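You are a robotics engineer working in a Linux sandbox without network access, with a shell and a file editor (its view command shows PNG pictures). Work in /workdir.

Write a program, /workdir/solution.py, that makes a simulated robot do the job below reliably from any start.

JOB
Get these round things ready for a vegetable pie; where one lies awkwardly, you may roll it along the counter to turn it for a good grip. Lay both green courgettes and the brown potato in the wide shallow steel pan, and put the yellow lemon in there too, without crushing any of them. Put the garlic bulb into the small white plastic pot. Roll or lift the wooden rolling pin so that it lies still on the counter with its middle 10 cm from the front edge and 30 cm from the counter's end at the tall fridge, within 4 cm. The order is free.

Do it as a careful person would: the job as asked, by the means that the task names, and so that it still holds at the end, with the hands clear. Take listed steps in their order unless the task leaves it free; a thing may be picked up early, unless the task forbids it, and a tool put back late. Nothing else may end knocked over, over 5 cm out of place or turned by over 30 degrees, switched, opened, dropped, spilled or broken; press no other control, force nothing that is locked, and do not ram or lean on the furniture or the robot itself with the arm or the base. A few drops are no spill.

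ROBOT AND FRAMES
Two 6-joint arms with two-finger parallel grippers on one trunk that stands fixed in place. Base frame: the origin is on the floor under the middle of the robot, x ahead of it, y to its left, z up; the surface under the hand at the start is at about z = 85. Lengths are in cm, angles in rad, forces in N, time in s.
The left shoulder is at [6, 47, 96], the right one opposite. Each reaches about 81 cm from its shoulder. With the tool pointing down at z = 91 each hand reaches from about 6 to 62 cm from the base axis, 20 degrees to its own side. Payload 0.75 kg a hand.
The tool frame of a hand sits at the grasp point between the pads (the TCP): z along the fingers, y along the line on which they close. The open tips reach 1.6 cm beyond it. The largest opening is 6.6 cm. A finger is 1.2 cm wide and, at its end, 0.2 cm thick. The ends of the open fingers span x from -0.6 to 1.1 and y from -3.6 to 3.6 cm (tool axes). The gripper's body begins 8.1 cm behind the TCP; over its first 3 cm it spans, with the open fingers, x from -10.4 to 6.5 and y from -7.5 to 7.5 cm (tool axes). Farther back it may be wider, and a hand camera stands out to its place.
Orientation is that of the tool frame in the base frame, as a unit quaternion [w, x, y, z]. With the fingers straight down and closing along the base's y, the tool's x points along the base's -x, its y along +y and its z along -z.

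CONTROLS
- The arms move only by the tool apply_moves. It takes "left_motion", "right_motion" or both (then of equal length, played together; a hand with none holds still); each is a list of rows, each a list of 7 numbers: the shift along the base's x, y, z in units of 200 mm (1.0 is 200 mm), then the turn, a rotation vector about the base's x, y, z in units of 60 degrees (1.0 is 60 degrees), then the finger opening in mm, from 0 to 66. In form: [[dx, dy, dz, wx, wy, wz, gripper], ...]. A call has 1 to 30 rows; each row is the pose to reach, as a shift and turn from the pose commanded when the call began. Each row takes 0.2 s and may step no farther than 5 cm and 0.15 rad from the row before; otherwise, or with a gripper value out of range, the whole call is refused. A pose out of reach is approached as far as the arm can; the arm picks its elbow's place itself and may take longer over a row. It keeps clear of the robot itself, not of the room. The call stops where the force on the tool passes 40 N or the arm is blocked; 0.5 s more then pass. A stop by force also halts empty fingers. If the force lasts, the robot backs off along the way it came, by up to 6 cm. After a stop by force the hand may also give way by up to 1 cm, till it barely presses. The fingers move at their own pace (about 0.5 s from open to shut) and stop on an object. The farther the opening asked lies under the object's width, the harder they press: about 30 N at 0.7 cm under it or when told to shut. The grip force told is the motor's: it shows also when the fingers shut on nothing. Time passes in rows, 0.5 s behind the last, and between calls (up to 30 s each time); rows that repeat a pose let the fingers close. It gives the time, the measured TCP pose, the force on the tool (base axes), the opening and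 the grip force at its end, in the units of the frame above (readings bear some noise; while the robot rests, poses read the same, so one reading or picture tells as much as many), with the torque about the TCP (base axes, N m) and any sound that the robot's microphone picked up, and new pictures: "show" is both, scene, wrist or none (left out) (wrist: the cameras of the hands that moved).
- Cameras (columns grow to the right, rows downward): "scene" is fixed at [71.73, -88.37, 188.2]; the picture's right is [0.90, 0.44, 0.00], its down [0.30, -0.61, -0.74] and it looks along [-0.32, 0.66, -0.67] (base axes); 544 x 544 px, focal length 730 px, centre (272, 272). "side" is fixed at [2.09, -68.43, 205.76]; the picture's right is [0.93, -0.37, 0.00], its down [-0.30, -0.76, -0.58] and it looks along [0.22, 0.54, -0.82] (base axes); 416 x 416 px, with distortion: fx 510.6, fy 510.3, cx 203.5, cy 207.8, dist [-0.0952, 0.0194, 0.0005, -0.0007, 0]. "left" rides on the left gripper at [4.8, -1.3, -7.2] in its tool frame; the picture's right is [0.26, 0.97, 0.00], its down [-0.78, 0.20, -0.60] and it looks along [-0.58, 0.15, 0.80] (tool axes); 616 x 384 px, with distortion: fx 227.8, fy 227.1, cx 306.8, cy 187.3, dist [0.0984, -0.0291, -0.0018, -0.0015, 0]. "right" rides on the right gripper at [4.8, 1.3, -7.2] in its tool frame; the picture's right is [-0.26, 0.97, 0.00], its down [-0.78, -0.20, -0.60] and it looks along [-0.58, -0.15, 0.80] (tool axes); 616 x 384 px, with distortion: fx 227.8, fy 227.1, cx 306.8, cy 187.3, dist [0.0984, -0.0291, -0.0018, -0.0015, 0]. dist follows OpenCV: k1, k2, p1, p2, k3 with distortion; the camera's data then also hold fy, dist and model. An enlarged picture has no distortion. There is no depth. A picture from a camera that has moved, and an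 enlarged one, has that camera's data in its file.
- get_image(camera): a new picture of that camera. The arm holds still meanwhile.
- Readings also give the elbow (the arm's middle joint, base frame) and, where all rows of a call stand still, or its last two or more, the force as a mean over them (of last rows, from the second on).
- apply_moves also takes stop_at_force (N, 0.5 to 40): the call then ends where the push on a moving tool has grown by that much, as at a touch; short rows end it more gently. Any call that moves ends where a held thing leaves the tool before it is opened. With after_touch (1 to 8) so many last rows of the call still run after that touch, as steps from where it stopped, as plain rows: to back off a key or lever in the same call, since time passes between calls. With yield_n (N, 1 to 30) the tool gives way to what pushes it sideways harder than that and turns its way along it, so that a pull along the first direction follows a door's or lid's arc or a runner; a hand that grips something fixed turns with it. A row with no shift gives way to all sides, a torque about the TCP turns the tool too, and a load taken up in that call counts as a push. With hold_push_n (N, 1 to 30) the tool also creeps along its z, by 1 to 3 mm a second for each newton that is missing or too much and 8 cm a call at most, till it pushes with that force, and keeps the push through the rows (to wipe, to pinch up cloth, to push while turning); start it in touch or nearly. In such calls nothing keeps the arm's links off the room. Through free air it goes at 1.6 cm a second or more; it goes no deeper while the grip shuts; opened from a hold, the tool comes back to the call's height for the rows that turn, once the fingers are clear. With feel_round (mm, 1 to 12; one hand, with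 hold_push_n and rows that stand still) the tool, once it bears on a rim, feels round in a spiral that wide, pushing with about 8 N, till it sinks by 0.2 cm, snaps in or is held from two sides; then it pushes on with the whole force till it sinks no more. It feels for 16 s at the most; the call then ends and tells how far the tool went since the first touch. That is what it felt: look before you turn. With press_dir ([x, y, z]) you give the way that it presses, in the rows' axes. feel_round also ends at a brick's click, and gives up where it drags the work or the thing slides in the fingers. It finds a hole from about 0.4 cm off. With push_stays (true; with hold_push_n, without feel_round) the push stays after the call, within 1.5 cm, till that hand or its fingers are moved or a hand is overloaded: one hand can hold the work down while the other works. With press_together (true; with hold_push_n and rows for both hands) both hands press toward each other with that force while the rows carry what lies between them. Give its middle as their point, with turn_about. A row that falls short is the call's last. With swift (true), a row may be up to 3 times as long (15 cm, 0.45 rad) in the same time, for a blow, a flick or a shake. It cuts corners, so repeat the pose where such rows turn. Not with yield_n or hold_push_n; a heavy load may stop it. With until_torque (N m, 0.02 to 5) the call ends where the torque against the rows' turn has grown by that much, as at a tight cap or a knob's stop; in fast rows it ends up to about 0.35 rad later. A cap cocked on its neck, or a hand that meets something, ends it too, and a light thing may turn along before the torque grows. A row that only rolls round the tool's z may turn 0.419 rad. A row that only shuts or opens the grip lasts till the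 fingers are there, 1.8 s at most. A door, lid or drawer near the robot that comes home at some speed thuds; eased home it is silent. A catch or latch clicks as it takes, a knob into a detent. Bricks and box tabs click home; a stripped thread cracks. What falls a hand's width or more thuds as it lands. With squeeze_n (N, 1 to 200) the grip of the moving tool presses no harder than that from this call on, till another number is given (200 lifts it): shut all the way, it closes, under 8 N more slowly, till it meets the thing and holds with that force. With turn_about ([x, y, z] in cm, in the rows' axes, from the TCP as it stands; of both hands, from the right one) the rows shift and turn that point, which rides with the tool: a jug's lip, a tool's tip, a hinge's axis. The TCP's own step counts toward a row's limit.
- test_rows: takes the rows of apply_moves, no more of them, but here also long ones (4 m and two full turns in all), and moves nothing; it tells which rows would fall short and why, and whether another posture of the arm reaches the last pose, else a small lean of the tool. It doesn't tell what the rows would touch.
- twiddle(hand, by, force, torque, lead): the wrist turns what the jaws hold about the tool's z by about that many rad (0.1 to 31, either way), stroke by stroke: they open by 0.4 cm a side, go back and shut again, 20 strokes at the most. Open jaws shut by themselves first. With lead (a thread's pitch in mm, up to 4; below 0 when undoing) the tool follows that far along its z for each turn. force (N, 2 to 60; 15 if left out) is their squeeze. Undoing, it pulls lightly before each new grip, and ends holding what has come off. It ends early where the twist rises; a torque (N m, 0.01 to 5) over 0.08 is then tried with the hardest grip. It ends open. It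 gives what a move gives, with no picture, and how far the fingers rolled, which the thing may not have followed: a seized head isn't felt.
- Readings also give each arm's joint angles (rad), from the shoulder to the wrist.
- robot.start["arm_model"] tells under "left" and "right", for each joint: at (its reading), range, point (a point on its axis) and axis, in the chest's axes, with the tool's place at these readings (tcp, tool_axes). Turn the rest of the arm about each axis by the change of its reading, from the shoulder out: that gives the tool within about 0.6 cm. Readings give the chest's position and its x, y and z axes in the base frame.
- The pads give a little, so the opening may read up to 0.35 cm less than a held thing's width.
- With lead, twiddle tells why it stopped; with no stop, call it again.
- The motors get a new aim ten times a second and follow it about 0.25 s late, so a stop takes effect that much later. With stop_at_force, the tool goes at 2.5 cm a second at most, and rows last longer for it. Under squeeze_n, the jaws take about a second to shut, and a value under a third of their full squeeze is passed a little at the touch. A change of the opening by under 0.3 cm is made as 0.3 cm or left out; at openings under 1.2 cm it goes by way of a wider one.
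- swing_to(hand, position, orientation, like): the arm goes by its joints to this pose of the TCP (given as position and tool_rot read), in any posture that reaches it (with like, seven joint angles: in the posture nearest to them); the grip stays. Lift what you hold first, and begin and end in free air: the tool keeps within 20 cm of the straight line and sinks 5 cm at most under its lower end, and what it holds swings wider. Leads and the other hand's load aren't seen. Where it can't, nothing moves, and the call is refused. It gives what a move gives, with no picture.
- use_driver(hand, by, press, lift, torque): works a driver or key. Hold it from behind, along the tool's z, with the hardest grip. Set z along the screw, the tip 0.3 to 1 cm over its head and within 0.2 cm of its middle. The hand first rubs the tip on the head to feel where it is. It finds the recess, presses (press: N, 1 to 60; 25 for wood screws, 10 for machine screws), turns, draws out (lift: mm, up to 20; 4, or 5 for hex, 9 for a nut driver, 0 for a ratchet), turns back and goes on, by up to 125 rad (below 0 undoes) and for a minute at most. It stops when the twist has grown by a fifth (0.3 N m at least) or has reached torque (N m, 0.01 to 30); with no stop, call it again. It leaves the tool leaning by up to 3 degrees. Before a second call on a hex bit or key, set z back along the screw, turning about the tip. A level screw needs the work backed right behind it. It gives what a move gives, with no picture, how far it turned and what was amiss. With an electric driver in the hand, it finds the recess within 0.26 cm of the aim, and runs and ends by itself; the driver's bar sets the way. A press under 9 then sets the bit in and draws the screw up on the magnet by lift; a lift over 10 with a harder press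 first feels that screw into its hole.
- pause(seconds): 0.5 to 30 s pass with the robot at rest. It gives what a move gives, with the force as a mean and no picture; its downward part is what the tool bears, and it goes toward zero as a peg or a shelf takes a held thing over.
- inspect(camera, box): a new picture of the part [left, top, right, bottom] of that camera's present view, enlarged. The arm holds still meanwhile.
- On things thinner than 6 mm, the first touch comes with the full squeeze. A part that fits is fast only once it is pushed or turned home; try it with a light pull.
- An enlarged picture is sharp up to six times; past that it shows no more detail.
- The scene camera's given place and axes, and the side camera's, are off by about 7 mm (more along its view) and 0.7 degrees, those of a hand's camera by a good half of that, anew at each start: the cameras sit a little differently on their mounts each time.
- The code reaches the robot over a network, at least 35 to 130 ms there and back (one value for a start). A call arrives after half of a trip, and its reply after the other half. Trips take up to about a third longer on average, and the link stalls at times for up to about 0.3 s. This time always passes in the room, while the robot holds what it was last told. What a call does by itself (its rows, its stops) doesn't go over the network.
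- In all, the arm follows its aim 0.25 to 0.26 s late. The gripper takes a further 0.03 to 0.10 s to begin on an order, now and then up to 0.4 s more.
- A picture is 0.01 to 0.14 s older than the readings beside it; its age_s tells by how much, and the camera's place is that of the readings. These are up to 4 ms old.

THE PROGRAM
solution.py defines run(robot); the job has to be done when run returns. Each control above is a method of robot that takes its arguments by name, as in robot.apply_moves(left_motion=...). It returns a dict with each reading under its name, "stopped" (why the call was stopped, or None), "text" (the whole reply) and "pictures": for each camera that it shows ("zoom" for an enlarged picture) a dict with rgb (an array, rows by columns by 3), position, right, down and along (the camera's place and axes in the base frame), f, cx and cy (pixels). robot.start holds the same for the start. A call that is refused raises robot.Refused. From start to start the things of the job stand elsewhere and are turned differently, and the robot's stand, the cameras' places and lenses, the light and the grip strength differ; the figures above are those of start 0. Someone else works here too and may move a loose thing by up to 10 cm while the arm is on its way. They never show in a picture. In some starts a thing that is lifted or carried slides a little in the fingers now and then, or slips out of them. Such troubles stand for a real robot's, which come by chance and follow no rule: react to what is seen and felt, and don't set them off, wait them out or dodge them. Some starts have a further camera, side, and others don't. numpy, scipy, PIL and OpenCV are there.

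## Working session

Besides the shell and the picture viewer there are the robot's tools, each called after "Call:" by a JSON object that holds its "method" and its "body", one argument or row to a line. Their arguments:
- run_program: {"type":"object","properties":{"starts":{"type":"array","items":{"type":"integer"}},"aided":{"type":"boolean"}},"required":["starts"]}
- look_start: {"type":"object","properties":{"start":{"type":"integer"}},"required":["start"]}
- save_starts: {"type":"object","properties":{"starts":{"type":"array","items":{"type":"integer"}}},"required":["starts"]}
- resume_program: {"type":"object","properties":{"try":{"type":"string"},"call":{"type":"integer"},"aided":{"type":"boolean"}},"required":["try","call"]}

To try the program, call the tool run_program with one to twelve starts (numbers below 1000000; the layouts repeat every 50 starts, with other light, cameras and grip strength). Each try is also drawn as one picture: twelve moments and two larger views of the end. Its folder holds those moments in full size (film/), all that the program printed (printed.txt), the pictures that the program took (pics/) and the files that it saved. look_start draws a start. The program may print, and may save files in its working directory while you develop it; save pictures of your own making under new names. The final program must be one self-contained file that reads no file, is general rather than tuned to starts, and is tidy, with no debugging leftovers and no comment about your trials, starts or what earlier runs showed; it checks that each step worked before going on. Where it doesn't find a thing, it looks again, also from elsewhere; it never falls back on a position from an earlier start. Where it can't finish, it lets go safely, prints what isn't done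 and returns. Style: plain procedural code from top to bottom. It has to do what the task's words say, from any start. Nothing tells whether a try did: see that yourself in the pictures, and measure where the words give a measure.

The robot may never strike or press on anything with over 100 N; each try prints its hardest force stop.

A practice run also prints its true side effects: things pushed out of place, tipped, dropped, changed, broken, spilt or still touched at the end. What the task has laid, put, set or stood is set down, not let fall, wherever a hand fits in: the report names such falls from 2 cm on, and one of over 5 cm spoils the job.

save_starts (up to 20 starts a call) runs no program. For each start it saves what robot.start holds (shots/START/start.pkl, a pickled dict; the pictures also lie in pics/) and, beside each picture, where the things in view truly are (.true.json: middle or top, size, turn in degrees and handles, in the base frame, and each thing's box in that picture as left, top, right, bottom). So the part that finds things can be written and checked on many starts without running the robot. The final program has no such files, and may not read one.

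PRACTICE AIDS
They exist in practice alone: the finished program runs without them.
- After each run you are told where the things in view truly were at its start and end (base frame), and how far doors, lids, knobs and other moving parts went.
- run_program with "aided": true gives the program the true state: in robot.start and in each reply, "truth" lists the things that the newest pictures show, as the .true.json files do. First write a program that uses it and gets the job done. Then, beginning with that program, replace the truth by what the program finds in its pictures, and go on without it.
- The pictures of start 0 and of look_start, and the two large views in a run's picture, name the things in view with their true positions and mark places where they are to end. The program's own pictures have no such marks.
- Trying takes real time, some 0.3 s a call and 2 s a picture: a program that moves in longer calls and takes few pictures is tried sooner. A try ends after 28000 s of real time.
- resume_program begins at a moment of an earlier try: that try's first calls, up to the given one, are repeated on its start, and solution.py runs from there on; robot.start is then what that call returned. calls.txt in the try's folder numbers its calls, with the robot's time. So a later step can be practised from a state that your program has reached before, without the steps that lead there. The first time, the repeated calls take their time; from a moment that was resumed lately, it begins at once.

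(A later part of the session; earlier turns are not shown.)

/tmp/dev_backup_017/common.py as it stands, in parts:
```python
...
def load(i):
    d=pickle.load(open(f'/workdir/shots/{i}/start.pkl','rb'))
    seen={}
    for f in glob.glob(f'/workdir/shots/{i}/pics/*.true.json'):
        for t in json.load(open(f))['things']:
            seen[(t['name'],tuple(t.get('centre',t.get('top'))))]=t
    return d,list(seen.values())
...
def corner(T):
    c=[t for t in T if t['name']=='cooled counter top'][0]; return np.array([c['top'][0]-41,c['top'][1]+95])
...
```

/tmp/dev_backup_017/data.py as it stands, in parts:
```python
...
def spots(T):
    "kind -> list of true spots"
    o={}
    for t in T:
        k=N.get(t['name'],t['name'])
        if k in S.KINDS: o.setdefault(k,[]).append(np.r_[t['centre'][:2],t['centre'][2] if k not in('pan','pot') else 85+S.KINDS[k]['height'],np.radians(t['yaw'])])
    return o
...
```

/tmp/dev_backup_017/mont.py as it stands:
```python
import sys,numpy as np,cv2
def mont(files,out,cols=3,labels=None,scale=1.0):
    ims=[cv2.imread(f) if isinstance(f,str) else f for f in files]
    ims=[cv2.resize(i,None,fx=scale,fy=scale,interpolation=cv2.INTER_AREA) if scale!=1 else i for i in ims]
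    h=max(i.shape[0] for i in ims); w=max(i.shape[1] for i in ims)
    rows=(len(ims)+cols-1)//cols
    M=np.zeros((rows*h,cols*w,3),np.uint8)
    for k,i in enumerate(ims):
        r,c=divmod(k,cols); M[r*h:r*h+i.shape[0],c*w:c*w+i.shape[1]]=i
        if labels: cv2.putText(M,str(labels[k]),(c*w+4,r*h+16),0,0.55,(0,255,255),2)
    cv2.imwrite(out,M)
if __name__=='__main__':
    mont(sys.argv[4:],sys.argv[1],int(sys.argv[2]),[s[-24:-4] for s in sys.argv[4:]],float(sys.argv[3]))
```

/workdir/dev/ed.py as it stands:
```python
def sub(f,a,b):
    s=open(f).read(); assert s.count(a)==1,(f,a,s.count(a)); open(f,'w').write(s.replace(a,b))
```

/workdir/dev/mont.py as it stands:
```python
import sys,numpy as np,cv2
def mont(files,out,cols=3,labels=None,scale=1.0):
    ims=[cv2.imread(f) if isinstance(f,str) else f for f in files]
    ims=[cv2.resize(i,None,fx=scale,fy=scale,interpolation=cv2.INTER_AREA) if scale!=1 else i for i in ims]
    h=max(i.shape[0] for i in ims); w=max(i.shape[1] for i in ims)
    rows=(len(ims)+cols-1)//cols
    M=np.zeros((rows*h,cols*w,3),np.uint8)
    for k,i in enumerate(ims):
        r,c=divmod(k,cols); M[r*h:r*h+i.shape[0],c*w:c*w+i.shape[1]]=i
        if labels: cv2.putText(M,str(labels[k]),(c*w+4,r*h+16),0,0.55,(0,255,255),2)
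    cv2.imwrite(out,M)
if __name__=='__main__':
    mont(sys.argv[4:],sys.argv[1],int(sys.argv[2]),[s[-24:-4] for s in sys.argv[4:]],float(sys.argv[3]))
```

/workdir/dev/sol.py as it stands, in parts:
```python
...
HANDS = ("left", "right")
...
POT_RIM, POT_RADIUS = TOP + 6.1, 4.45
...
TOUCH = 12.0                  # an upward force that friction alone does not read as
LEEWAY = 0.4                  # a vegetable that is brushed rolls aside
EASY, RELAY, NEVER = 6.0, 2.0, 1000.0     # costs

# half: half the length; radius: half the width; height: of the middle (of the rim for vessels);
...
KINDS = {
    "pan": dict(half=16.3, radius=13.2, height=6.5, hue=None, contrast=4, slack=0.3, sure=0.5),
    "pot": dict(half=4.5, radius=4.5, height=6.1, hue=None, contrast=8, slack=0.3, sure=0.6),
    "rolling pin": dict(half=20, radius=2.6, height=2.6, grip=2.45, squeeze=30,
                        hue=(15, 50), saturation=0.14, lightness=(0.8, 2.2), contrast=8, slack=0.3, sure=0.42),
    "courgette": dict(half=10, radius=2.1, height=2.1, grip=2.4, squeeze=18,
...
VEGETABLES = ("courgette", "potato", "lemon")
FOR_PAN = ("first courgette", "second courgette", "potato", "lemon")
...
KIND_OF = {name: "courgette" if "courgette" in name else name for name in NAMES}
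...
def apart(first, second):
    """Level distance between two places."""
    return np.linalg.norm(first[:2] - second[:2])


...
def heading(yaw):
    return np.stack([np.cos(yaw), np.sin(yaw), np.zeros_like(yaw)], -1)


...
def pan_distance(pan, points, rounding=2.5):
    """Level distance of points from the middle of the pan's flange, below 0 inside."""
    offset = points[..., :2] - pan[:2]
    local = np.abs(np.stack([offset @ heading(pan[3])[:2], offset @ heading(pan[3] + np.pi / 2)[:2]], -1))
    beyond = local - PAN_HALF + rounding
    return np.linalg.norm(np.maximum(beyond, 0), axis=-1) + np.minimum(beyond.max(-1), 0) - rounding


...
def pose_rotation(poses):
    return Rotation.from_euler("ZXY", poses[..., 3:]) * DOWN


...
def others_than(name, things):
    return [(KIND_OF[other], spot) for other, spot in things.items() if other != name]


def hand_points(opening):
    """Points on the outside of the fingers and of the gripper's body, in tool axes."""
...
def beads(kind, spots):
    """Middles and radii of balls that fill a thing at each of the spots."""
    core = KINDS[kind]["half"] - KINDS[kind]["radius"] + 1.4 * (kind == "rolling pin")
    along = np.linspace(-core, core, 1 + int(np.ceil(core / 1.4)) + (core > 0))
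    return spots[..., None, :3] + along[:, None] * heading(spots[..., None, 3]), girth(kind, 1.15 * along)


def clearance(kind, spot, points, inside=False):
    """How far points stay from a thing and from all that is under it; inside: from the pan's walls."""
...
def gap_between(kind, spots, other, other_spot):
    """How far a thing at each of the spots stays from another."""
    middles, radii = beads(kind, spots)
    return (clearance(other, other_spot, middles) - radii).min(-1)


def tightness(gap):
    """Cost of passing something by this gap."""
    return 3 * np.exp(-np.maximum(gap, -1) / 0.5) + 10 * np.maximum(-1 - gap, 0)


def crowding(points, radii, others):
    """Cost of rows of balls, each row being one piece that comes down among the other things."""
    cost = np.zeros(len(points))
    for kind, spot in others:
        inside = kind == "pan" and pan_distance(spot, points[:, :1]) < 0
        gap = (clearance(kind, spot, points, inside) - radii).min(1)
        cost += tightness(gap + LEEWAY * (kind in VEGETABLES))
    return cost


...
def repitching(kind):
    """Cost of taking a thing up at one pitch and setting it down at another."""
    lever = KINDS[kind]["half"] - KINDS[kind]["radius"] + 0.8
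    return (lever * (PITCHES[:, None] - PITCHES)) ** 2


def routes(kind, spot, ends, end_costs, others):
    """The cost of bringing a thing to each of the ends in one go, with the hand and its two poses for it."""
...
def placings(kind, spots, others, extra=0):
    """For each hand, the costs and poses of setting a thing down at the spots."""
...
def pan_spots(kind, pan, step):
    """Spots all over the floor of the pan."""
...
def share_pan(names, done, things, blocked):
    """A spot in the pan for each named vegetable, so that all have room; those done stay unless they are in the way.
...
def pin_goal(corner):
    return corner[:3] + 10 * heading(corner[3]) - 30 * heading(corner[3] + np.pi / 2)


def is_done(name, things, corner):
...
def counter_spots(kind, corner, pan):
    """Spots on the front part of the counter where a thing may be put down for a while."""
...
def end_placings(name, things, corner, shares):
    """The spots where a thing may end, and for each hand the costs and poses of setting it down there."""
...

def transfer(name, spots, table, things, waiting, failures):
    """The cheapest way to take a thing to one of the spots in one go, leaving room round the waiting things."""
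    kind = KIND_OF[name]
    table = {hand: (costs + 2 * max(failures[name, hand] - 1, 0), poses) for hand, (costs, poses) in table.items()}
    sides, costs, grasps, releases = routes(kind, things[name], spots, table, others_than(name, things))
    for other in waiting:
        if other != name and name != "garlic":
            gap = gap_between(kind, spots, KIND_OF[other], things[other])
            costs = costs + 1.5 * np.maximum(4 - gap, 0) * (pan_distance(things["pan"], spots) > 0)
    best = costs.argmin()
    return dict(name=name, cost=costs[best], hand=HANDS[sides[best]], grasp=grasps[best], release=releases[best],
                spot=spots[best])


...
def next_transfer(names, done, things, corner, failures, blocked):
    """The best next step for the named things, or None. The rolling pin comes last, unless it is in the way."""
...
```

```bash
cd /workdir/dev; cat t_plan.py; echo ------; cat mk_scenes.py; echo -----; cat tail_log.py; echo ----; cat t_gap.py | head -60
```

```text
import sys,time; sys.path.insert(0,'/workdir/dev')
from common import *
import sol as S
N={'wide steel pan':'pan','deli pot':'pot','unpeeled potato':'potato'}
def truthings(T):
    th={}
    for t in T:
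        n=N.get(t['name'],t['name'])
        if n=='courgette': n='second courgette' if 'first courgette' in th else 'first courgette'
        if n in S.KIND_OF: th[n]=np.r_[t['centre'][:2],85+S.KINDS[S.KIND_OF[n]]['height'],np.radians(t['yaw'])]
    return th,np.r_[corner(T),85,0]
def draw(th,c,steps):
    im=np.full((70*4,115*4,3),255,np.uint8); P=lambda p:(int((65-p[1])*4),int((83-p[0])*4))
    cv2.line(im,P((c[0],-60)),P(c),(0,0,0));cv2.line(im,P((90,c[1])),P(c),(0,0,0))
    for n,s in th.items():
        k=S.KIND_OF[n]; col={'courgette':(0,140,0),'pan':(90,90,90),'potato':(30,80,130),'garlic':(200,0,200),'pot':(200,100,0),'lemon':(0,200,230),'rolling pin':(60,130,200)}[k]
        if k=='pan': cv2.polylines(im,[np.array([P(s[:3]+a*15.15*S.heading(s[3])+b*12.1*S.heading(s[3]+np.pi/2)) for a,b in((1,1),(1,-1),(-1,-1),(-1,1))])],True,col,1)
        else:
            for m,r in zip(*S.beads(k,s)): cv2.circle(im,P(m),int(r*4),col,-1)
    for st in steps:
        for q in st['release'][:3]+S.pose_rotation(st['release']).apply(S.hand_points(5.5)[[0,1,8,9,19,20,27,28]]): cv2.circle(im,P(q),1,(0,0,255) if st['hand']=='left' else (255,0,0),-1)
    return im
def simulate(th,c,tag):
    out=[];steps=[];t0=time.time()
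    for k in range(12):
        if all(S.is_done(n,th,c) for n in S.MOVABLE): break
        st=S.next_transfer(th,c,S.Counter()); steps.append(st)
        if st is None: out.append('STUCK'); steps.pop(); break
        th[st['name']]=st['spot'].copy()
        out.append(f"{st['name'][:3]}{'' if S.is_done(st['name'],th,c) else '*'}:{st['hand'][0]}{st['cost']:.1f}({np.degrees(st['release'][5]):.0f},{np.degrees(st['release'][4]):.0f})")
    print(tag,' '.join(out),f'{time.time()-t0:.0f}s',flush=True)
    return draw(th,c,steps)
if __name__=='__main__':
    ims=[simulate(*truthings(load(int(i))[1]),i) for i in sys.argv[1:]]
    mont(ims,'dev/a.jpg',4,sys.argv[1:],.9)
------
"collects first-survey scene pictures (calibrated) and shots into scenes.pkl"
from data import *
out=[]
enc=lambda p:dict(p,rgb=cv2.imencode('.jpg',p['rgb'],[cv2.IMWRITE_JPEG_QUALITY,98,cv2.IMWRITE_JPEG_SAMPLING_FACTOR,cv2.IMWRITE_JPEG_SAMPLING_FACTOR_444])[1]) if p['rgb'].ndim==3 else p
for d in sorted(glob.glob('/workdir/runs/0[1-9]*')):
    run=os.path.basename(d)
    try: L=raw(run)
    except Exception: continue
    if 'cal' not in L[0] or not L[0].get('truth'): continue
    I=[i for i,r in enumerate(L) if r['call']=='get_image' and 'scene' in r['pictures']]
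    if not I: continue
    O={**spots(L[0]['truth']),**{k:v for k,v in spots(L[I[0]]['truth']).items() if k!='courgette' or len(v)==2}}
    if len(O)==7: out.append((run[:3]+'/'+run[9:],S.adjusted(L[I[0]]['pictures']['scene'],*L[0]['cal'][0]),O,corner(L[0]['truth'])))
for i in sorted(int(os.path.basename(p)) for p in glob.glob('/workdir/shots/*')):
    d,T=load(i); O=spots(T)
    if len(O)==7: out.append((f's{i}',enc(d['pictures']['scene']),O,corner(T)))
pickle.dump(out,open('scenes.pkl','wb')); print(len(out))
-----


import pickle, time
class Spy:
    def __init__(s,r): s.want=None; s.r=r; s.log=[]; s.tag=''; s.start=r.start; s.Refused=r.Refused; s.T={}; s.keep('start',r.start,{})
    def keep(s,n,r,k):
        r=dict(r); r['tag']=s.tag; r['call']=n; r['args']=k; r['want']=getattr(s,'want',None)
        r['pictures']={c:dict(v,rgb=cv2.imencode('.jpg',v['rgb'],[cv2.IMWRITE_JPEG_QUALITY,98,cv2.IMWRITE_JPEG_SAMPLING_FACTOR,cv2.IMWRITE_JPEG_SAMPLING_FACTOR_444])[1]) for c,v in r.get('pictures',{}).items()}; s.log.append(r)
    def __getattr__(s,n):
        def f(**k):
            try: r=getattr(s.r,n)(**k)
            except s.r.Refused as e: print('REFUSED',len(s.log),str(e)[:80]); raise
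            s.keep(n,r,k)
            if r.get('stopped'): print('STOP',len(s.log)-1,r['stopped'][:30],end='; ')
            if 'out of reach' in r.get('text',''): print('SHORT',len(s.log)-1,end='; ')
            return r
        return f
def _wanting(f):
    def g(job,hand,pose,*a,**k):
        job.robot.want=(hand,np.array(pose,float)); r=f(job,hand,pose,*a,**k); job.robot.want=None; return r
    return g
creep,travel=_wanting(creep),_wanting(travel)
def _noting(f,say=None):
    def g(job,*a,**k):
        L=job.robot.log; n=len(L); before={m:v.copy() for m,v in job.things.items()}; r=f(job,*a,**k)
        args=[x for x in a if not isinstance(x,dict) and not callable(x)]
        L[-1].setdefault('notes',[]).append(dict(f=f.__name__,n=n,args=args,kw=k,result=r,before=before,things={m:v.copy() for m,v in job.things.items()},corner=job.corner,not_at={m:list(v) for m,v in job.not_at.items()},failures=dict(job.failures)))
        L[0]['cal']=(job.scene_error,job.mount)
        if say: print(say(args,k,r,len(L)-1),end='')
        return r
    return g
best_fit,survey,take,put_in_pot,set_down,come_down,look_closely=map(_noting,(best_fit,survey,take,put_in_pot,set_down,come_down,look_closely))
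locate_pan=_noting(locate_pan,lambda a,k,r,i:f"PAN@{i} ")
search=_noting(search,lambda a,k,r,i:f'SEARCH {a[0]}@{i} ')
set_aside=_noting(set_aside,lambda a,k,r,i:f'ASIDE@{i} ')
lay_back=_noting(lay_back,lambda a,k,r,i:f'BACK@{i} ')
droop=_noting(droop,lambda a,k,r,i:f'DROOP{np.degrees(r):.0f}@{i} '*bool(r))
has_moved=_noting(has_moved,lambda a,k,r,i:f'MOVED {a[0]}@{i} '*bool(r))
is_in_place=_noting(is_in_place,lambda a,k,r,i:f'OFF@{i} '*(not r))
do_transfer=_noting(do_transfer,lambda a,k,r,i:f"{k['name'][:3]}:{k['hand'][0]}"+(' ' if r else f' FAIL@{i} '))
_run=run
def run(robot):
    robot=Spy(robot)
    try: _run(robot)
    finally: pickle.dump(robot.log,open('log.pkl','wb'))
----
import sys; sys.path.insert(0,'/workdir/dev')
from common import *
import sol as S
from types import SimpleNamespace as NS
np.set_printoptions(precision=1,suppress=True,linewidth=200)
def tr(T,n):
    t=[t for t in T or [] if t['name']==n]
    return np.r_[t[0]['centre'][:2],91.5,np.radians(t[0]['yaw'])] if t else None
out=[]
for f in sorted(glob.glob(sys.argv[1])):
    L=pickle.load(open(f,'rb')); sv=[i for i,r in enumerate(L) if r.get('look')=='survey']
    for a,b in zip(sv,sv[1:]):
        p0,p1=tr(L[a]['truth'],'wide steel pan'),tr(L[b]['truth'],'wide steel pan'); best={}
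        for i in range(a,b):
            r=L[i]
            if r['call']!='apply_moves': continue
            h='left' if 'left_motion' in r['args'] else 'right'; hp=S.hand_points(r[h+'_opening']); P=r[h+'_position']+S.tool_rotation(r,h).apply(hp)
            ins=S.pan_distance(p0,P[0])<0; g=S.clearance('pan',p0,P,ins)
            for part,m in(('body',hp[:,2]<-6),('fing',hp[:,2]>=-6)):
                k=np.where(m,g,99).argmin()
                if part not in best or g[k]<best[part][0]: best[part]=(g[k],i,hp[k],ins)
        d=np.linalg.norm(p1[:2]-p0[:2])+16*abs(S.wrap(p1[3]-p0[3]))
        if d>0.35 or min(best['body'][0],best['fing'][0])<0.7: print(f[9:16],f'moved {d:.1f}',*[f"{k} {v[0]:.1f}@{v[1]} {v[2]} {'in' if v[3] else 'out'}" for k,v in best.items()],L[a+5]['tag'])
```

```bash
cd /workdir/dev; cat > layouts.py <<'E'
"true layouts of the starts that were run or shown"
import sys; sys.path.insert(0,'/workdir/dev')
from common import *
import sol as S
N={'wide steel pan':'pan','deli pot':'pot','unpeeled potato':'potato'}
ORDER=('first courgette','pan','second courgette','potato','garlic','pot','lemon','rolling pin')
RAW={
20:"42.8 -24.6 178 51.2 5.9 13 43 26.2 0 24.8 34.8 3 40.6 37.2 94 50.3 43.4 19 26.3 -34.4 119 28 3.2 -90 61 -35",
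21:"52.5 -26.9 -84 62.6 5.2 175 60.3 28.6 -2 32.6 27.5 66 34.7 45.5 -159 46.9 48.8 -161 33.8 -29.8 -35 34.5 1 91 66 -40",
22:"52.6 -12 2 53 15.5 -14 45.6 41.8 -178 28.2 47.8 71 41.6 48.6 -16 52.5 50.3 88 34.5 -22.6 -25 28 16.6 -90 61 -40",
23:"38.3 -30.1 85 51.3 -1.2 175 43 21 0 24.1 39.8 -146 42.3 45.6 138 44.7 30 -103 23.8 -42.7 72 28 -2 -90 61 -35",
24:"48.8 -33.4 177 49.7 -9.4 101 52.7 18.5 -7 28.9 25.5 124 51 27.8 94 46.4 35.7 96 31.1 -44.2 2 29 -5.7 92 66 -40",
25:"50.6 -36.7 60 58.9 -4.3 -175 37.6 18.8 -5 29.2 36.6 -78 37.9 26.3 -33 56.1 32.5 109 39.1 -29.6 -101 29.6 -6.5 88 66 -50",
26:"60.8 -31.9 40 61.1 -5 173 50.4 22.6 77 33.5 31.7 60 46.3 37.7 11 66.7 27.5 -60 32.4 -43.4 -93 38 -6.3 -90 71 -45",
27:"45 -31.6 113 58.3 -5.9 2 52.2 16.5 -180 29.5 33.1 144 39 21.8 -88 54.6 27.3 -66 31.4 -49.6 -164 30.3 -9.5 89 66 -35",
28:"55.7 -27.8 19 52.2 2.4 163 43 25.8 0 28.6 30.9 87 49.5 33.8 -122 62.9 32.7 67 37.2 -35 -91 28 2.8 -90 61 -35",
29:"41.2 -36.4 164 53.6 -7.5 89 47.3 13.6 176 35 31 93 42.6 41.2 152 58.2 30.8 38 39.5 -50.2 -145 31.8 -9 -90 66 -45",
30:"48.4 -32 98 65.5 -4.2 2 56.9 28.1 98 40.2 28.5 126 49.1 24.8 -84 70.8 26.8 82 33.6 -47.4 -159 38.1 1.6 -106 71 -40",
31:"41.5 -39.9 104 54.4 -6.7 175 47.1 16.6 1 29.2 19.7 143 38.1 29.7 27 67.5 19.7 91 30.9 -55.4 -135 29.3 -8.7 92 66 -40",
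}
def spot(n,x,y,a): return np.r_[x,y,85+S.KINDS[S.KIND_OF[n]]['height'],np.radians(a)]
def layout(i):
    if i in RAW:
        v=np.array(RAW[i].split(),float)
        return {n:spot(n,*v[3*k:3*k+3]) for k,n in enumerate(ORDER)},np.r_[v[-2]-41,v[-1]+95,85,0]
    th={}
    for j in (i,150+i,200+i,250+i):
        T=load(j)[1]; th={}
        for t in T:
            n=N.get(t['name'],t['name'])
            if n=='courgette': n='second courgette' if 'first courgette' in th else 'first courgette'
            if n in S.KIND_OF: th[n]=spot(n,*t['centre'][:2],t['yaw'])
        if len(th)==8: break
    return th,np.r_[corner(T),85,0]
E
cat > t_plan2.py <<'E'
"offline plan per layout; shows gaps to the pin of thing/fingers at pick and release"
from layouts import *
import time
def pin_gaps(st,th):
    n=st['name']; k=S.KIND_OF[n]
    if n=='rolling pin': return 99,99
    out=[]
    for sp,po in ((th[n],st['grasp']),(st['spot'],st['release'])):
        P=po[:3]+S.pose_rotation(po).apply(S.hand_points(6.6))
        g=S.clearance('rolling pin',th['rolling pin'],P).min()
        if S.pan_distance(th['pan'],sp)>0 and not (n=='garlic' and sp is st['spot']): g=min(g,S.gap_between(k,sp,'rolling pin',th['rolling pin']))
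        out.append(g)
    return out
def simulate(th,c,tag):
    out=[];t0=time.time()
    for k in range(14):
        done=[n for n in S.MOVABLE if S.is_done(n,th,c)]
        st=S.next_transfer(list(S.MOVABLE),done,th,c,S.Counter(),[])
        if st is None: break
        g=pin_gaps(st,th); th[st['name']]=st['spot'].copy()
        if st['name']=='garlic' and S.is_done('garlic',th,c): th['garlic'][2]=87.1
        out.append(f"{st['name'][:3]}{'' if S.is_done(st['name'],th,c) else '*'}:{st['hand'][0]}{st['cost']:.1f}"+(f"[{g[0]:.1f},{g[1]:.1f}]" if min(g)<3.5 else ''))
    print(tag,' '.join(out),'LOOP'*(k==13),flush=True)
if __name__=='__main__':
    for i in sys.argv[1:]: simulate(*layout(int(i)),i)
E
cd /workdir; export OMP_NUM_THREADS=1; (python3 dev/t_plan2.py $(seq 0 15) > /tmp/a.txt &  python3 dev/t_plan2.py $(seq 16 31) > /tmp/b.txt; wait); cat /tmp/a.txt /tmp/b.txt | cut -c1-220 | tee /tmp/plan_v1.txt
```

```text
0 gar:l0.2 pot:l0.2 sec:l1.8 lem:r2.1 fir*:r4.5[13.7,2.3] fir:l2.4[2.2,23.9] rol:l0.0 
1 lem:r1.0[3.0,14.4] fir:r1.5 gar:l2.8 sec*:l6.2[3.4,3.1] sec:r4.1[2.6,16.3] pot*:l6.4[8.6,1.5] pot:r4.0[1.5,20.4] rol:l1.0 
2 lem:r0.1[3.2,11.5] gar:l0.7 fir:r2.7 pot:r3.5[1.9,17.9] sec:l4.7 rol:l1.9 
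3 gar:l0.0 sec:l0.2 pot:l0.5 lem:r3.4 fir*:r3.2[23.6,2.4] fir:l0.8[2.4,13.6] rol:l3.8 
4 gar:l1.0 pot:l1.2 sec:l3.2 lem:l5.9[1.9,6.7] fir*:r10.4[9.6,1.5] fir:l6.6[1.5,12.1] rol:l1.2 
5 gar:l0.0 lem:r1.2 pot:l1.7 fir:r2.2 sec:l4.4 rol:l0.3 
6 gar:l0.0 fir:r0.8 lem:r1.7 pot:l2.1 sec:l3.6 rol:l1.0 
7 gar:l0.0 pot:l1.2 sec:l3.7 lem:r5.8 fir*:r7.9[15.0,2.1] fir:l5.2[2.1,16.6] rol:l0.0 
8 gar:l0.1 pot:l0.9 sec:l3.2[1.5,14.5] lem:r3.2[3.2,8.5] fir:r4.0 rol:l0.2 
9 gar:l0.2 lem:r3.3 pot:l3.9 fir:r5.4 sec*:l7.4[7.0,2.3] sec:r5.3[2.3,16.1] rol:l0.9 
10 gar:l0.0 pot:l2.1 sec:l9.2[2.2,16.4] lem:r11.4 fir*:r15.4[23.3,2.9] fir:l12.0[1.3,18.4] rol:l0.0 
11 gar:l0.0 lem:r0.4 fir:r0.7 pot:l3.7 sec*:l5.3[5.5,2.6] sec:r3.0[2.6,19.3] rol:l3.0 
12 gar:l0.1 pot:l0.5 sec:l1.4 lem:r1.6 fir:r5.2 rol:l0.5 
13 lem:r0.5 fir:r2.0 pot:r2.1 gar:l3.0 sec*:l6.9 sec:r4.8 rol*:r2.2 rol:l0.1 
14 gar:l0.0 lem:r0.2 fir:r0.8 pot:r4.0 sec:l4.3 rol:l2.9 
15 gar:l0.0 pot:l2.4 lem:r3.0 sec:l5.0 rol:l0.2 fir*:r7.0 fir:l5.0 
16 gar:l0.0 lem:r1.0 pot:l6.0 fir:r6.1 rol:l0.3 sec*:l9.8[4.7,2.8] sec:r10.1[2.8,29.1] 
17 gar:l0.1 pot:l0.4 sec:l2.4 lem:r5.3 fir*:r8.0[17.4,2.7] fir:l5.7[1.5,19.7] rol:l1.5 
18 gar:l0.1 pot:l0.5 sec:l2.4 lem:l2.8 fir*:r8.1[21.2,2.8] fir:l4.3[2.8,25.6] rol:l0.0 
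19 gar:l0.0 lem:r0.1 fir:r0.4 sec:r4.9 pot*:l3.6[13.1,2.7] pot:r1.5[2.7,21.4] rol:l2.7 
20 gar:l0.0 pot:l0.5 sec:l1.2 lem:r1.6 fir:r5.2 rol:l0.5 
21 gar:l0.0 pot:l2.5[3.1,10.1] lem:r5.6 sec:l6.3 rol:l0.2 fir*:r9.5 fir:l7.5 
22 gar:l0.1 pot:l0.1 sec:l0.9 lem*:r3.2 lem:l1.2[2.9,11.5] fir*:r4.5[16.2,2.8] fir:l2.1[2.8,20.3] rol:l0.1 
23 gar:l0.0 pot:l0.7 lem:r1.6 fir:r2.7 sec:l4.9 rol:l0.5 
24 gar:l0.0 lem:r0.1 fir:r0.6 sec:l2.8 pot:l4.3 rol:l1.5 
25 gar:l0.0 lem:r2.2 fir:r3.0 pot:l4.1 sec*:l8.2[3.9,2.2] sec:r6.0[0.8,21.9] rol:l0.6 
26 gar:l1.4 lem:r2.7 pot:l4.5 fir:r6.4 rol:l1.6 sec*:l9.8[3.2,3.3] sec:r5.5[3.3,16.5] 
27 gar:l0.0 lem:r1.1 fir:r3.1 pot:l3.6 rol:l1.2 sec*:l6.4[4.6,3.3] sec:r4.0[3.3,17.9] 
28 gar:l0.5 pot:l0.8 lem:r1.2 sec:l3.3 fir:r3.6 rol:l0.4 
29 gar:l0.1 lem:r0.1 fir:r1.9[3.4,12.3] pot:l2.9 rol:l4.2 sec*:l6.3[3.6,2.6] sec:r2.1[2.6,29.7] 
30 lem:r2.5 gar:l2.9 fir:r11.7 pot:l13.8 rol:l0.3 sec*:l19.1[8.6,2.6] sec:r16.1[2.6,19.9] 
31 lem:r0.2 fir:r2.1 pot:l2.1 gar:l2.6 sec*:l7.6[9.0,2.9] sec:r5.4[2.4,19.7] rol:l1.0 
```

```bash
cd /workdir/dev; cmp <(cat p_*.py) final_v1.py && echo parts_equal_final; python3 - <<'E'
from ed import sub
sub('p_0_head.py', '''LEEWAY = 0.4                  # a vegetable that is brushed rolls aside
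''', '''LEEWAY = 0.4                  # a vegetable that is brushed rolls aside
BERTH = 5.0                   # room to leave round the rolling pin, which rolls far at a touch
''')
sub('p_3_plan.py', '''    """The cheapest way to take a thing to one of the spots in one go, leaving room round the waiting things."""
''', '''    """The cheapest way to take a thing to one of the spots in one go, with room for the pin and the waiting things."""
''')
sub('p_3_plan.py', '''    for other in waiting:
        if other != name and name != "garlic":
            gap = gap_between(kind, spots, KIND_OF[other], things[other])
            costs = costs + 1.5 * np.maximum(4 - gap, 0) * (pan_distance(things["pan"], spots) > 0)
''', '''    for other in waiting:
        if other != name and name != "garlic":
            costs = costs + 1.5 * intrusion(kind, spots, other, 4, things)
    if name != "rolling pin" and "rolling pin" in things:
        costs = costs + 3 * intrusion(kind, things[name], "rolling pin", BERTH / 2, things)
        costs = costs + intrusion(kind, spots, "rolling pin", BERTH, things) * (not np.array_equal(spots[0], things.get("pot")))
''')
sub('p_3_plan.py', '''def transfer(name, spots, table, things, waiting, failures):
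''', '''def intrusion(kind, spots, other, room, things):
    """How far a thing at each of the spots reaches into the room round another; 0 for spots in a vessel."""
    on_counter = (pan_distance(things["pan"], spots) > 0) & (spots[..., 2] < POT_RIM - 1)
    return on_counter * np.maximum(room - gap_between(kind, spots, KIND_OF[other], things[other]), 0)


def transfer(name, spots, table, things, waiting, failures):
''')
sub('p_3_plan.py', '''        if other != name and name != "garlic":
            costs = costs + 1.5 * intrusion''', '''        if other != name:
            costs = costs + 1.5 * intrusion''')
sub('p_3_plan.py', '''        costs = costs + 3 * intrusion(kind, things[name], "rolling pin", BERTH / 2, things)
        costs = costs + intrusion(kind, spots, "rolling pin", BERTH, things) * (not np.array_equal(spots[0], things.get("pot")))
''', '''        costs = (costs + 4 * intrusion(kind, things[name], "rolling pin", BERTH / 2, things)
                 + 1.5 * intrusion(kind, spots, "rolling pin", BERTH, things))
''')
sub('p_3_plan.py', '''        cost += tightness(gap + LEEWAY * (kind in VEGETABLES))
''', '''        cost += tightness(gap + LEEWAY * (kind in VEGETABLES))
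        cost += (kind == "rolling pin") * np.maximum(0.6 * BERTH - gap, 0)
''')
E
python3 - <<'E'
import re
s=open('/workdir/dev/t_plan2.py').read()
s=s.replace("""        if S.pan_distance(th['pan'],sp)>0 and not (n=='garlic' and sp is st['spot']): g=min(g,S.gap_between(k,sp,'rolling pin',th['rolling pin']))
        out.append(g)""","""        t=99
        if S.pan_distance(th['pan'],sp)>0 and not (n=='garlic' and sp is st['spot']): t=S.gap_between(k,sp,'rolling pin',th['rolling pin'])
        out+=[g,t]""").replace("return 99,99","return [99]*4")
s=s.replace("""(f"[{g[0]:.1f},{g[1]:.1f}]" if min(g)<3.5 else '')""","""''.join(f"[{w}{v:.1f}]" for w,v in zip(('f','t','F','T'),g) if v<(3,4.4)[w in 'tT'])""")
open('/workdir/dev/t_plan2.py','w').write(s)
E
cat p_*.py > sol.py; cd /workdir; export OMP_NUM_THREADS=1; (python3 dev/t_plan2.py $(seq 0 15) > /tmp/a.txt &  python3 dev/t_plan2.py $(seq 16 31) > /tmp/b.txt; wait); cat /tmp/a.txt /tmp/b.txt | cut -c1-220 | tee /tmp/plan_v2.txt
```

```text
parts_equal_final
0 gar:l0.2 pot:l0.2 sec:l1.8 lem:r2.1 fir*:r5.8 fir:l3.0 rol:l0.0 
1 lem:r1.0[t3.0] fir:r1.5 gar:l2.8 sec*:l6.6[t3.4] sec:r4.4 pot*:l7.3 pot:r5.3 rol:l1.0 
2 lem:r0.1[t3.7] gar:l0.7 fir:r2.7 sec:l4.2 pot:r5.3[f1.9] rol:l1.9 
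3 gar:l0.0 sec:l0.2 pot:l0.5 lem:r3.4 fir*:r4.0 fir:l1.7 rol:l3.8 
4 gar:l1.0 pot:l1.2 sec:l3.2 lem*:r5.4 lem:l3.4 rol:l1.2 fir*:r9.0 fir:l5.5 
5 gar:l0.0 lem:r1.2 pot:l1.7[t4.0] fir:r2.2 sec:l4.4 rol:l0.3 
6 gar:l0.0 fir:r0.8 lem:r1.7 pot:l2.1 sec:l3.6 rol:l1.0 
7 gar:l0.0 pot:l1.2 sec:l3.7 lem:r5.8 fir*:r8.3 fir:l5.6[f2.4] rol:l0.0 
8 gar:l0.1 pot:l0.9 lem:r3.2 fir:r3.8 rol*:l2.4 sec:l3.1 rol:l0.2 
9 gar:l0.2 lem:r3.3 pot:l3.9 fir:r5.4 sec*:l8.3 sec:r6.2[f2.2] rol:l0.9 
10 gar:l0.0 pot:l2.1 sec:l9.4[f2.2][t4.1] lem:r11.4 fir*:r16.4[F2.4] fir:l13.0[f2.2] rol:l0.0 
11 gar:l0.0 lem:r0.4 fir:r0.7 pot:l3.7 sec*:l6.2 sec:r4.0 rol:l3.0 
12 gar:l0.1 pot:l0.5 sec:l1.4 lem:r1.6 fir:r5.2 rol:l0.5 
13 lem:r0.5 fir:r2.0 pot:r2.1 gar:l3.0 sec*:l6.9 sec:r4.8 rol*:r2.2 rol:l0.1 
14 gar:l0.0 lem:r0.2 fir:r0.8 pot:r4.0 sec:l4.3 rol:l2.9 
15 gar:l0.0 pot:l2.4 lem:r3.0 sec:l5.0 rol:l0.2 fir*:r7.0 fir:l5.0 
16 gar:l0.0 lem:r1.0 pot:l6.0 fir:r6.1 rol:l0.3 sec*:l10.1 sec:r10.1 
17 gar:l0.1 pot:l0.4 sec:l2.4 lem:r5.3 rol:l1.5 fir*:r6.2 fir:l3.9 
18 gar:l0.1 pot:l0.5 sec:l2.4 lem:l2.8 fir*:r8.2 fir:l4.7[f2.9] rol:l0.0 
19 gar:l0.0 lem:r0.1 fir:r0.4 sec:r4.9 pot*:l4.1 pot:r2.1 rol:l2.7 
20 gar:l0.0 pot:l0.5 sec:l1.2 lem:r1.6 fir:r5.2 rol:l0.5 
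21 gar:l0.0 pot:l2.5[t3.1] lem:r5.6 sec:l6.3 rol:l0.2 fir*:r9.5 fir:l7.5 
22 gar:l0.1 pot:l0.1 sec:l0.9 lem*:r3.5 lem:l1.2 fir*:r4.9 fir:l2.5[f2.3] rol:l0.1 
23 gar:l0.0 pot:l0.7 lem:r1.6 fir:r2.7 sec:l4.9 rol:l0.5 
24 gar:l0.0 lem:r0.1 fir:r0.6 sec:l2.8 pot:l4.3 rol:l1.5 
25 gar:l0.0 lem:r2.2 fir:r3.0 pot:l4.1 sec*:l13.5[t3.9] rol*:r2.2 rol*:l2.1 sec:r12.1[f0.2][t4.1] rol:l0.0 
26 gar:l1.4 lem:r2.7 pot:l4.5 fir:r6.4 rol:l1.6 sec*:l10.6[t3.9] sec:r5.5 
27 gar:l0.0 lem:r1.1 fir:r3.1 pot:l3.6 rol:l1.2 sec*:l6.4 sec:r4.0 
28 gar:l0.5 pot:l0.8 lem:r1.2 sec:l3.3 fir:r3.6 rol:l0.4 
29 gar:l0.1 lem:r0.1 fir:r1.9[t3.4] pot:l2.9 rol:l4.2 sec*:l6.7[t3.6] sec:r2.1 
30 lem:r2.5 gar:l2.9[t4.3] fir:r11.7 pot:l13.8 rol:l0.3 sec*:l19.8 sec:r16.1 
31 lem:r0.2 fir:r2.1 pot:l2.1 gar:l2.6 rol:l2.6 sec*:l7.0[t4.0] fir:r4.9 sec:r2.9 
```

```bash
cd /workdir/dev; grep -n "^def intrusion" p_3_plan.py; sed -n '/^def intrusion/,$p' p_3_plan.py
```

```text
282:def intrusion(kind, spots, other, room, things):
def intrusion(kind, spots, other, room, things):
    """How far a thing at each of the spots reaches into the room round another; 0 for spots in a vessel."""
    on_counter = (pan_distance(things["pan"], spots) > 0) & (spots[..., 2] < POT_RIM - 1)
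    return on_counter * np.maximum(room - gap_between(kind, spots, KIND_OF[other], things[other]), 0)


def transfer(name, spots, table, things, waiting, failures):
    """The cheapest way to take a thing to one of the spots in one go, with room for the pin and the waiting things."""
    kind = KIND_OF[name]
    table = {hand: (costs + 2 * max(failures[name, hand] - 1, 0), poses) for hand, (costs, poses) in table.items()}
    sides, costs, grasps, releases = routes(kind, things[name], spots, table, others_than(name, things))
    for other in waiting:
        if other != name:
            costs = costs + 1.5 * intrusion(kind, spots, other, 4, things)
    if name != "rolling pin" and "rolling pin" in things:
        costs = (costs + 4 * intrusion(kind, things[name], "rolling pin", BERTH / 2, things)
                 + 1.5 * intrusion(kind, spots, "rolling pin", BERTH, things))
    best = costs.argmin()
    return dict(name=name, cost=costs[best], hand=HANDS[sides[best]], grasp=grasps[best], release=releases[best],
                spot=spots[best])


def best_transfer(names, things, corner, shares, waiting, failures):
    """The cheapest step that takes one of the named things to its place, or to where a hand can take it on."""
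    steps = [transfer(name, *end_placings(name, things, corner, shares), things, waiting, failures) for name in names]
    for name in names if min(step["cost"] for step in steps) > EASY else ():
        kind = KIND_OF[name]
        spots = counter_spots(kind, corner, things["pan"])
        if name in FOR_PAN:
            spots = np.vstack([spots, pan_spots(kind, things["pan"], 2)])
        table = placings(kind, spots, others_than(name, things))
        settled = {other: spot for other, spot in things.items() if other not in waiting}
        final = end_placings(name, settled, corner, shares)[1]
        onward = np.min([(table[hand][0][:, :, None] + repitching(kind) + final[hand][0].min(0)).min((1, 2))
                         for hand in HANDS], 0)
        table = {hand: (costs + onward[:, None] + RELAY, poses) for hand, (costs, poses) in table.items()}
        steps.append(transfer(name, spots, table, things, waiting, failures))
    return min(steps, key=lambda step: step["cost"])


def next_transfer(names, done, things, corner, failures, blocked):
    """The best next step for the named things, or None. The rolling pin comes last, unless it is in the way."""
    vegetables = [name for name in names if name in FOR_PAN]
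    shares = {} if set(vegetables) <= set(done) else share_pan(vegetables, done, things, blocked)
    waiting = [name for name in names if name != "rolling pin" and
               (name not in done or not np.array_equal(shares.get(name, things[name]), things[name]))]
    if not waiting:
        if "rolling pin" not in names or "rolling pin" in done:
            return None
        return best_transfer(["rolling pin"], things, corner, shares, waiting, failures)
    step = best_transfer(waiting, things, corner, shares, waiting, failures)
    if step["cost"] > EASY and "rolling pin" in names:
        without_pin = {name: spot for name, spot in things.items() if name != "rolling pin"}
        if best_transfer(waiting, without_pin, corner, shares, waiting, failures)["cost"] < step["cost"] - 2:
            aside = best_transfer(["rolling pin"], things, corner, shares, waiting, failures)
            if aside["cost"] < step["cost"] + 3 and apart(aside["spot"], things["rolling pin"]) > 2:
                return aside
    return step
```

```bash
cd /workdir/dev; python3 - <<'E'
s=open('p_3_plan.py').read()
i=s.index('def intrusion(')
s=s[:i]+'''def intrusion(kind, spots, other, other_spot, room, pan):
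    """How far a thing at each of the spots reaches into the room round another; 0 for spots in a vessel."""
    on_counter = (pan_distance(pan, spots) > 0) & (spots[..., 2] < POT_RIM - 1)
    return on_counter * np.maximum(room - gap_between(kind, spots, other, other_spot), 0)


def transfer(name, spots, table, things, waiting, failures):
    """The cheapest way to take a thing to one of the spots in one go.

    It leaves room round the rolling pin, and round the waiting (name, spot) things that are yet to be taken up."""
    kind, pan, pin = KIND_OF[name], things["pan"], things.get("rolling pin")
    table = {hand: (costs + 2 * max(failures[name, hand] - 1, 0), poses) for hand, (costs, poses) in table.items()}
    sides, costs, grasps, releases = routes(kind, things[name], spots, table, others_than(name, things))
    room = BERTH + 2 if kind == "rolling pin" else 4
    costs += sum(1.5 * intrusion(kind, spots, KIND_OF[other], spot, room, pan)
                 for other, spot in waiting if other != name)
    if kind != "rolling pin" and pin is not None:
        costs += 4 * intrusion(kind, things[name], "rolling pin", pin, BERTH / 2, pan)
        costs += 1.5 * intrusion(kind, spots, "rolling pin", pin, BERTH, pan)
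    best = costs.argmin()
    return dict(name=name, cost=costs[best], hand=HANDS[sides[best]], grasp=grasps[best], release=releases[best],
                spot=spots[best])


def best_transfer(names, things, corner, shares, waiting, failures):
    """The cheapest step that takes one of the named things to its place, or to where a hand can take it on."""
    steps = [transfer(name, *end_placings(name, things, corner, shares), things, waiting, failures) for name in names]
    for name in names if min(step["cost"] for step in steps) > EASY else ():
        kind = KIND_OF[name]
        spots = counter_spots(kind, corner, things["pan"])
        if name in FOR_PAN:
            spots = np.vstack([spots, pan_spots(kind, things["pan"], 2)])
        table = placings(kind, spots, others_than(name, things))
        settled = {other: spot for other, spot in things.items() if other not in dict(waiting)}
        final = end_placings(name, settled, corner, shares)[1]
        onward = np.min([(table[hand][0][:, :, None] + repitching(kind) + final[hand][0].min(0)).min((1, 2))
                         for hand in HANDS], 0)
        table = {hand: (costs + onward[:, None] + RELAY, poses) for hand, (costs, poses) in table.items()}
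        steps.append(transfer(name, spots, table, things, waiting, failures))
    return min(steps, key=lambda step: step["cost"])


def next_transfer(names, done, things, corner, failures, blocked):
    """The best next step for the named things, or None. The rolling pin comes last, unless it is in the way."""
    vegetables = [name for name in names if name in FOR_PAN]
    shares = {} if set(vegetables) <= set(done) else share_pan(vegetables, done, things, blocked)
    due = [name for name in names if name != "rolling pin" and
           (name not in done or not np.array_equal(shares.get(name, things[name]), things[name]))]
    waiting = [(name, things[name]) for name in due]
    if not due:
        if "rolling pin" not in names or "rolling pin" in done:
            return None
        return best_transfer(["rolling pin"], things, corner, shares, waiting, failures)
    step = best_transfer(due, things, corner, shares, waiting, failures)
    if step["cost"] > EASY and "rolling pin" in names:
        without_pin = {name: spot for name, spot in things.items() if name != "rolling pin"}
        unhindered = best_transfer(due, without_pin, corner, shares, waiting, failures)
        if unhindered["cost"] < step["cost"] - 2:
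            waiting.append((unhindered["name"], unhindered["spot"]))
            aside = best_transfer(["rolling pin"], things, corner, shares, waiting, failures)
            if aside["cost"] < step["cost"] + 3 and apart(aside["spot"], things["rolling pin"]) > 2:
                return aside
    return step
'''
tail=open('p_3_plan.py').read()
n=len(tail)-len(tail.rstrip('\n'))
open('p_3_plan.py','w').write(s+'\n'*(n-1))
E
cat p_*.py > sol.py; cd /workdir; export OMP_NUM_THREADS=1; (python3 dev/t_plan2.py $(seq 0 15) > /tmp/a.txt &  python3 dev/t_plan2.py $(seq 16 31) > /tmp/b.txt; wait); cat /tmp/a.txt /tmp/b.txt | cut -c1-220 > /tmp/plan_v3.txt; diff /tmp/plan_v2.txt /tmp/plan_v3.txt | grep '^>' | head -40
```

```text
> 4 gar:l1.0 pot:l1.2 sec:l3.2 lem*:r5.4 lem:l3.4 rol:l2.4 fir*:r9.0 fir:l5.5 
> 8 gar:l0.1 pot:l0.9 lem:r3.2 fir:r3.8 rol*:r2.7 sec:l3.1 rol:l0.4 
> 16 gar:l0.0 lem:r1.0 pot:l6.0 fir:r6.1 rol:l10.3 sec*:l9.6 sec:r7.5 
> 17 gar:l0.1 pot:l0.4 sec:l2.4 lem:r5.3 rol:l3.6 fir*:r6.2 fir:l3.9 
> 21 gar:l0.0 pot:l2.5[t3.1] lem:r5.6 sec:l6.3 rol:l0.4 fir*:r9.5 fir:l7.5 
> 25 gar:l0.0 lem:r2.2 fir:r3.0 pot:l4.1 rol*:r5.7 sec*:l6.3 sec:r4.3 rol:r3.7 
> 26 gar:l1.4 lem:r2.7 pot:l4.5 fir:r6.4 rol*:r17.1 sec*:l8.6 sec:r6.4[f2.9] rol:l3.3 
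> 27 gar:l0.0 lem:r1.1 fir:r3.1 pot:l3.6 rol:l5.1 sec*:l6.4 sec:r4.0 
> 29 gar:l0.1 lem:r0.1 fir:r1.9[t3.4] pot:l2.9 rol*:l16.0 sec*:l6.3 sec:r2.1 rol:l0.0 
> 30 lem:r2.5 gar:l2.9[t4.3] fir:r11.7 pot:l13.8 rol:l5.3 sec*:l18.2 sec:r16.1 
> 31 lem:r0.2 fir:r2.1 pot:l2.1 gar:l2.6 rol*:r12.4 sec*:l6.5 sec:r4.5 rol:l3.4 
```

```bash
cd /workdir/dev; python3 - <<'E'
from ed import sub
sub('p_3_plan.py','''    room = BERTH + 2 if kind == "rolling pin" else 4
    costs += sum(1.5 * intrusion(kind, spots, KIND_OF[other], spot, room, pan)
                 for other, spot in waiting if other != name)
''','''    costs += sum(1.5 * intrusion(kind, spots, KIND_OF[other], spot, BERTH, pan)
                 for other, spot in waiting if other != name)
''')
sub('p_0_head.py','''BERTH = 5.0                   # room to leave round the rolling pin, which rolls far at a touch
''','''BERTH = 5.0                   # room to leave for the fingers, and round the rolling pin, which rolls far at a touch
''')
E
cat >> t_plan2.py <<'E'
E
cat > t_draw.py <<'E'
"draws each step that involves the pin or a relay"
from layouts import *
def draw(th,c,st):
    K=3; im=np.full((70*K,125*K,3),255,np.uint8); P=lambda p:(int((65-p[1])*K),int((83-p[0])*K))
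    cv2.line(im,P((c[0],-60)),P(c),(0,0,0));cv2.line(im,P((90,c[1])),P(c),(0,0,0)); cv2.drawMarker(im,P(S.pin_goal(c)),(0,200,0),0,8)
    for n,s in list(th.items())+[(st['name'],st['spot'])]:
        k=S.KIND_OF[n]; col={'courgette':(0,140,0),'pan':(90,90,90),'potato':(30,80,130),'garlic':(200,0,200),'pot':(200,100,0),'lemon':(0,200,230),'rolling pin':(60,130,200)}[k]
        if k=='pan': cv2.polylines(im,[np.array([P(s[:3]+a*15.7*S.heading(s[3])+b*12.6*S.heading(s[3]+np.pi/2)) for a,b in((1,1),(1,-1),(-1,-1),(-1,1))])],True,col,1)
        else:
            for m,r in zip(*S.beads(k,s)): cv2.circle(im,P(m),int(r*K),col,1 if s is st['spot'] else -1)
    for po in (st['grasp'],st['release']):
        for q in po[:3]+S.pose_rotation(po).apply(S.hand_points(5.5)[[0,1,8,9,20,21,28,29]]): cv2.circle(im,P(q),1,(0,0,255) if st['hand']=='left' else (255,0,0),-1)
    return im
ims=[];tags=[]
for i in sys.argv[1:]:
    th,c=layout(int(i))
    for k in range(14):
        done=[n for n in S.MOVABLE if S.is_done(n,th,c)]
        st=S.next_transfer(list(S.MOVABLE),done,th,c,S.Counter(),[])
        if st is None: break
        im=draw(th,c,st); th[st['name']]=st['spot'].copy()
        if st['name']=='garlic': th['garlic'][2]=87.1
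        if st['name']=='rolling pin' or not S.is_done(st['name'],th,c): ims.append(im); tags.append(f"{i} {st['name'][:3]} {st['hand'][0]} {st['cost']:.1f}")
mont(ims,'/workdir/dev/a.jpg',4,tags,1)
E
cat p_*.py > sol.py; cd /workdir; export OMP_NUM_THREADS=1; (python3 dev/t_plan2.py $(seq 0 15) > /tmp/a.txt &  python3 dev/t_plan2.py $(seq 16 31) > /tmp/b.txt; wait); cat /tmp/a.txt /tmp/b.txt | cut -c1-220 > /tmp/plan_v4.txt; grep -E '\*' /tmp/plan_v4.txt; python3 dev/t_draw.py 16 25 26 29 31 2>&1 | tail -3
```

```text
0 gar:l0.2 pot:l0.2 sec:l1.8 lem:r2.1 fir*:r5.8 fir:l3.0 rol:l0.0 
1 lem:r1.0[t3.0] fir:r1.5 gar:l2.8 sec*:l6.6[t3.4] sec:r4.4 pot*:l7.3 pot:r5.3 rol:l1.0 
3 gar:l0.0 sec:l0.2 pot:l0.5 lem:r3.4 fir*:r4.0 fir:l1.7 rol:l3.8 
4 gar:l1.0 pot:l1.2 sec:l3.2 lem*:r5.4 lem:l3.4 rol:l1.2 fir*:r9.0 fir:l5.5 
7 gar:l0.0 pot:l1.2 sec:l3.7 lem:r5.8 fir*:r8.3 fir:l5.6[f2.4] rol:l0.0 
8 gar:l0.1 pot:l0.9 lem:r3.2 fir:r3.8 rol*:l2.7 sec:l3.1 rol:l0.4 
9 gar:l0.2 lem:r3.3 pot:l3.9 fir:r5.4 sec*:l8.3 sec:r6.2[f2.2] rol:l0.9 
10 gar:l0.0 pot:l2.1 sec:l9.4[f2.2][t4.1] lem:r11.4 fir*:r16.4[F2.4] fir:l13.0[f2.2] rol:l0.0 
11 gar:l0.0 lem:r0.4 fir:r0.7 pot:l3.7 sec*:l6.2 sec:r4.0 rol:l3.0 
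13 lem:r0.5 fir:r2.0 pot:r2.1 gar:l3.0 sec*:l6.9 sec:r4.8 rol*:r2.2 rol:l0.1 
15 gar:l0.0 pot:l2.4 lem:r3.0 sec:l5.0 rol:l0.2 fir*:r7.0 fir:l5.0 
16 gar:l0.0 lem:r1.0 pot:l6.0 fir:r6.1 rol:l7.3 sec*:l9.6 sec:r7.5 
17 gar:l0.1 pot:l0.4 sec:l2.4 lem:r5.3 rol:l1.8 fir*:r6.2 fir:l3.9 
18 gar:l0.1 pot:l0.5 sec:l2.4 lem:l2.8 fir*:r8.2 fir:l4.7[f2.9] rol:l0.0 
19 gar:l0.0 lem:r0.1 fir:r0.4 sec:r4.9 pot*:l4.1 pot:r2.1 rol:l2.7 
21 gar:l0.0 pot:l2.5[t3.1] lem:r5.6 sec:l6.3 rol:l0.3 fir*:r9.5 fir:l7.5 
22 gar:l0.1 pot:l0.1 sec:l0.9 lem*:r3.5 lem:l1.2 fir*:r4.9 fir:l2.5[f2.3] rol:l0.1 
25 gar:l0.0 lem:r2.2 fir:r3.0 pot:l4.1 rol*:r5.7 sec*:l6.3 sec:r4.3 rol:r3.7 
26 gar:l1.4 lem:r2.7 pot:l4.5 fir:r6.4 rol:l11.6 sec*:l10.6[t3.9] sec:r5.5 
27 gar:l0.0 lem:r1.1 fir:r3.1 pot:l3.6 rol:l2.8 sec*:l6.4 sec:r4.0 
29 gar:l0.1 lem:r0.1 fir:r1.9[t3.4] pot:l2.9 rol*:l11.3 sec*:l6.3 sec:r2.1 rol:l0.0 
30 lem:r2.5 gar:l2.9[t4.3] fir:r11.7 pot:l13.8 rol:l3.5 sec*:l18.2 sec:r16.1 
31 lem:r0.2 fir:r2.1 pot:l2.1 gar:l2.6 rol*:r9.4 sec*:l6.5 sec:r4.5 rol:l3.4 
```

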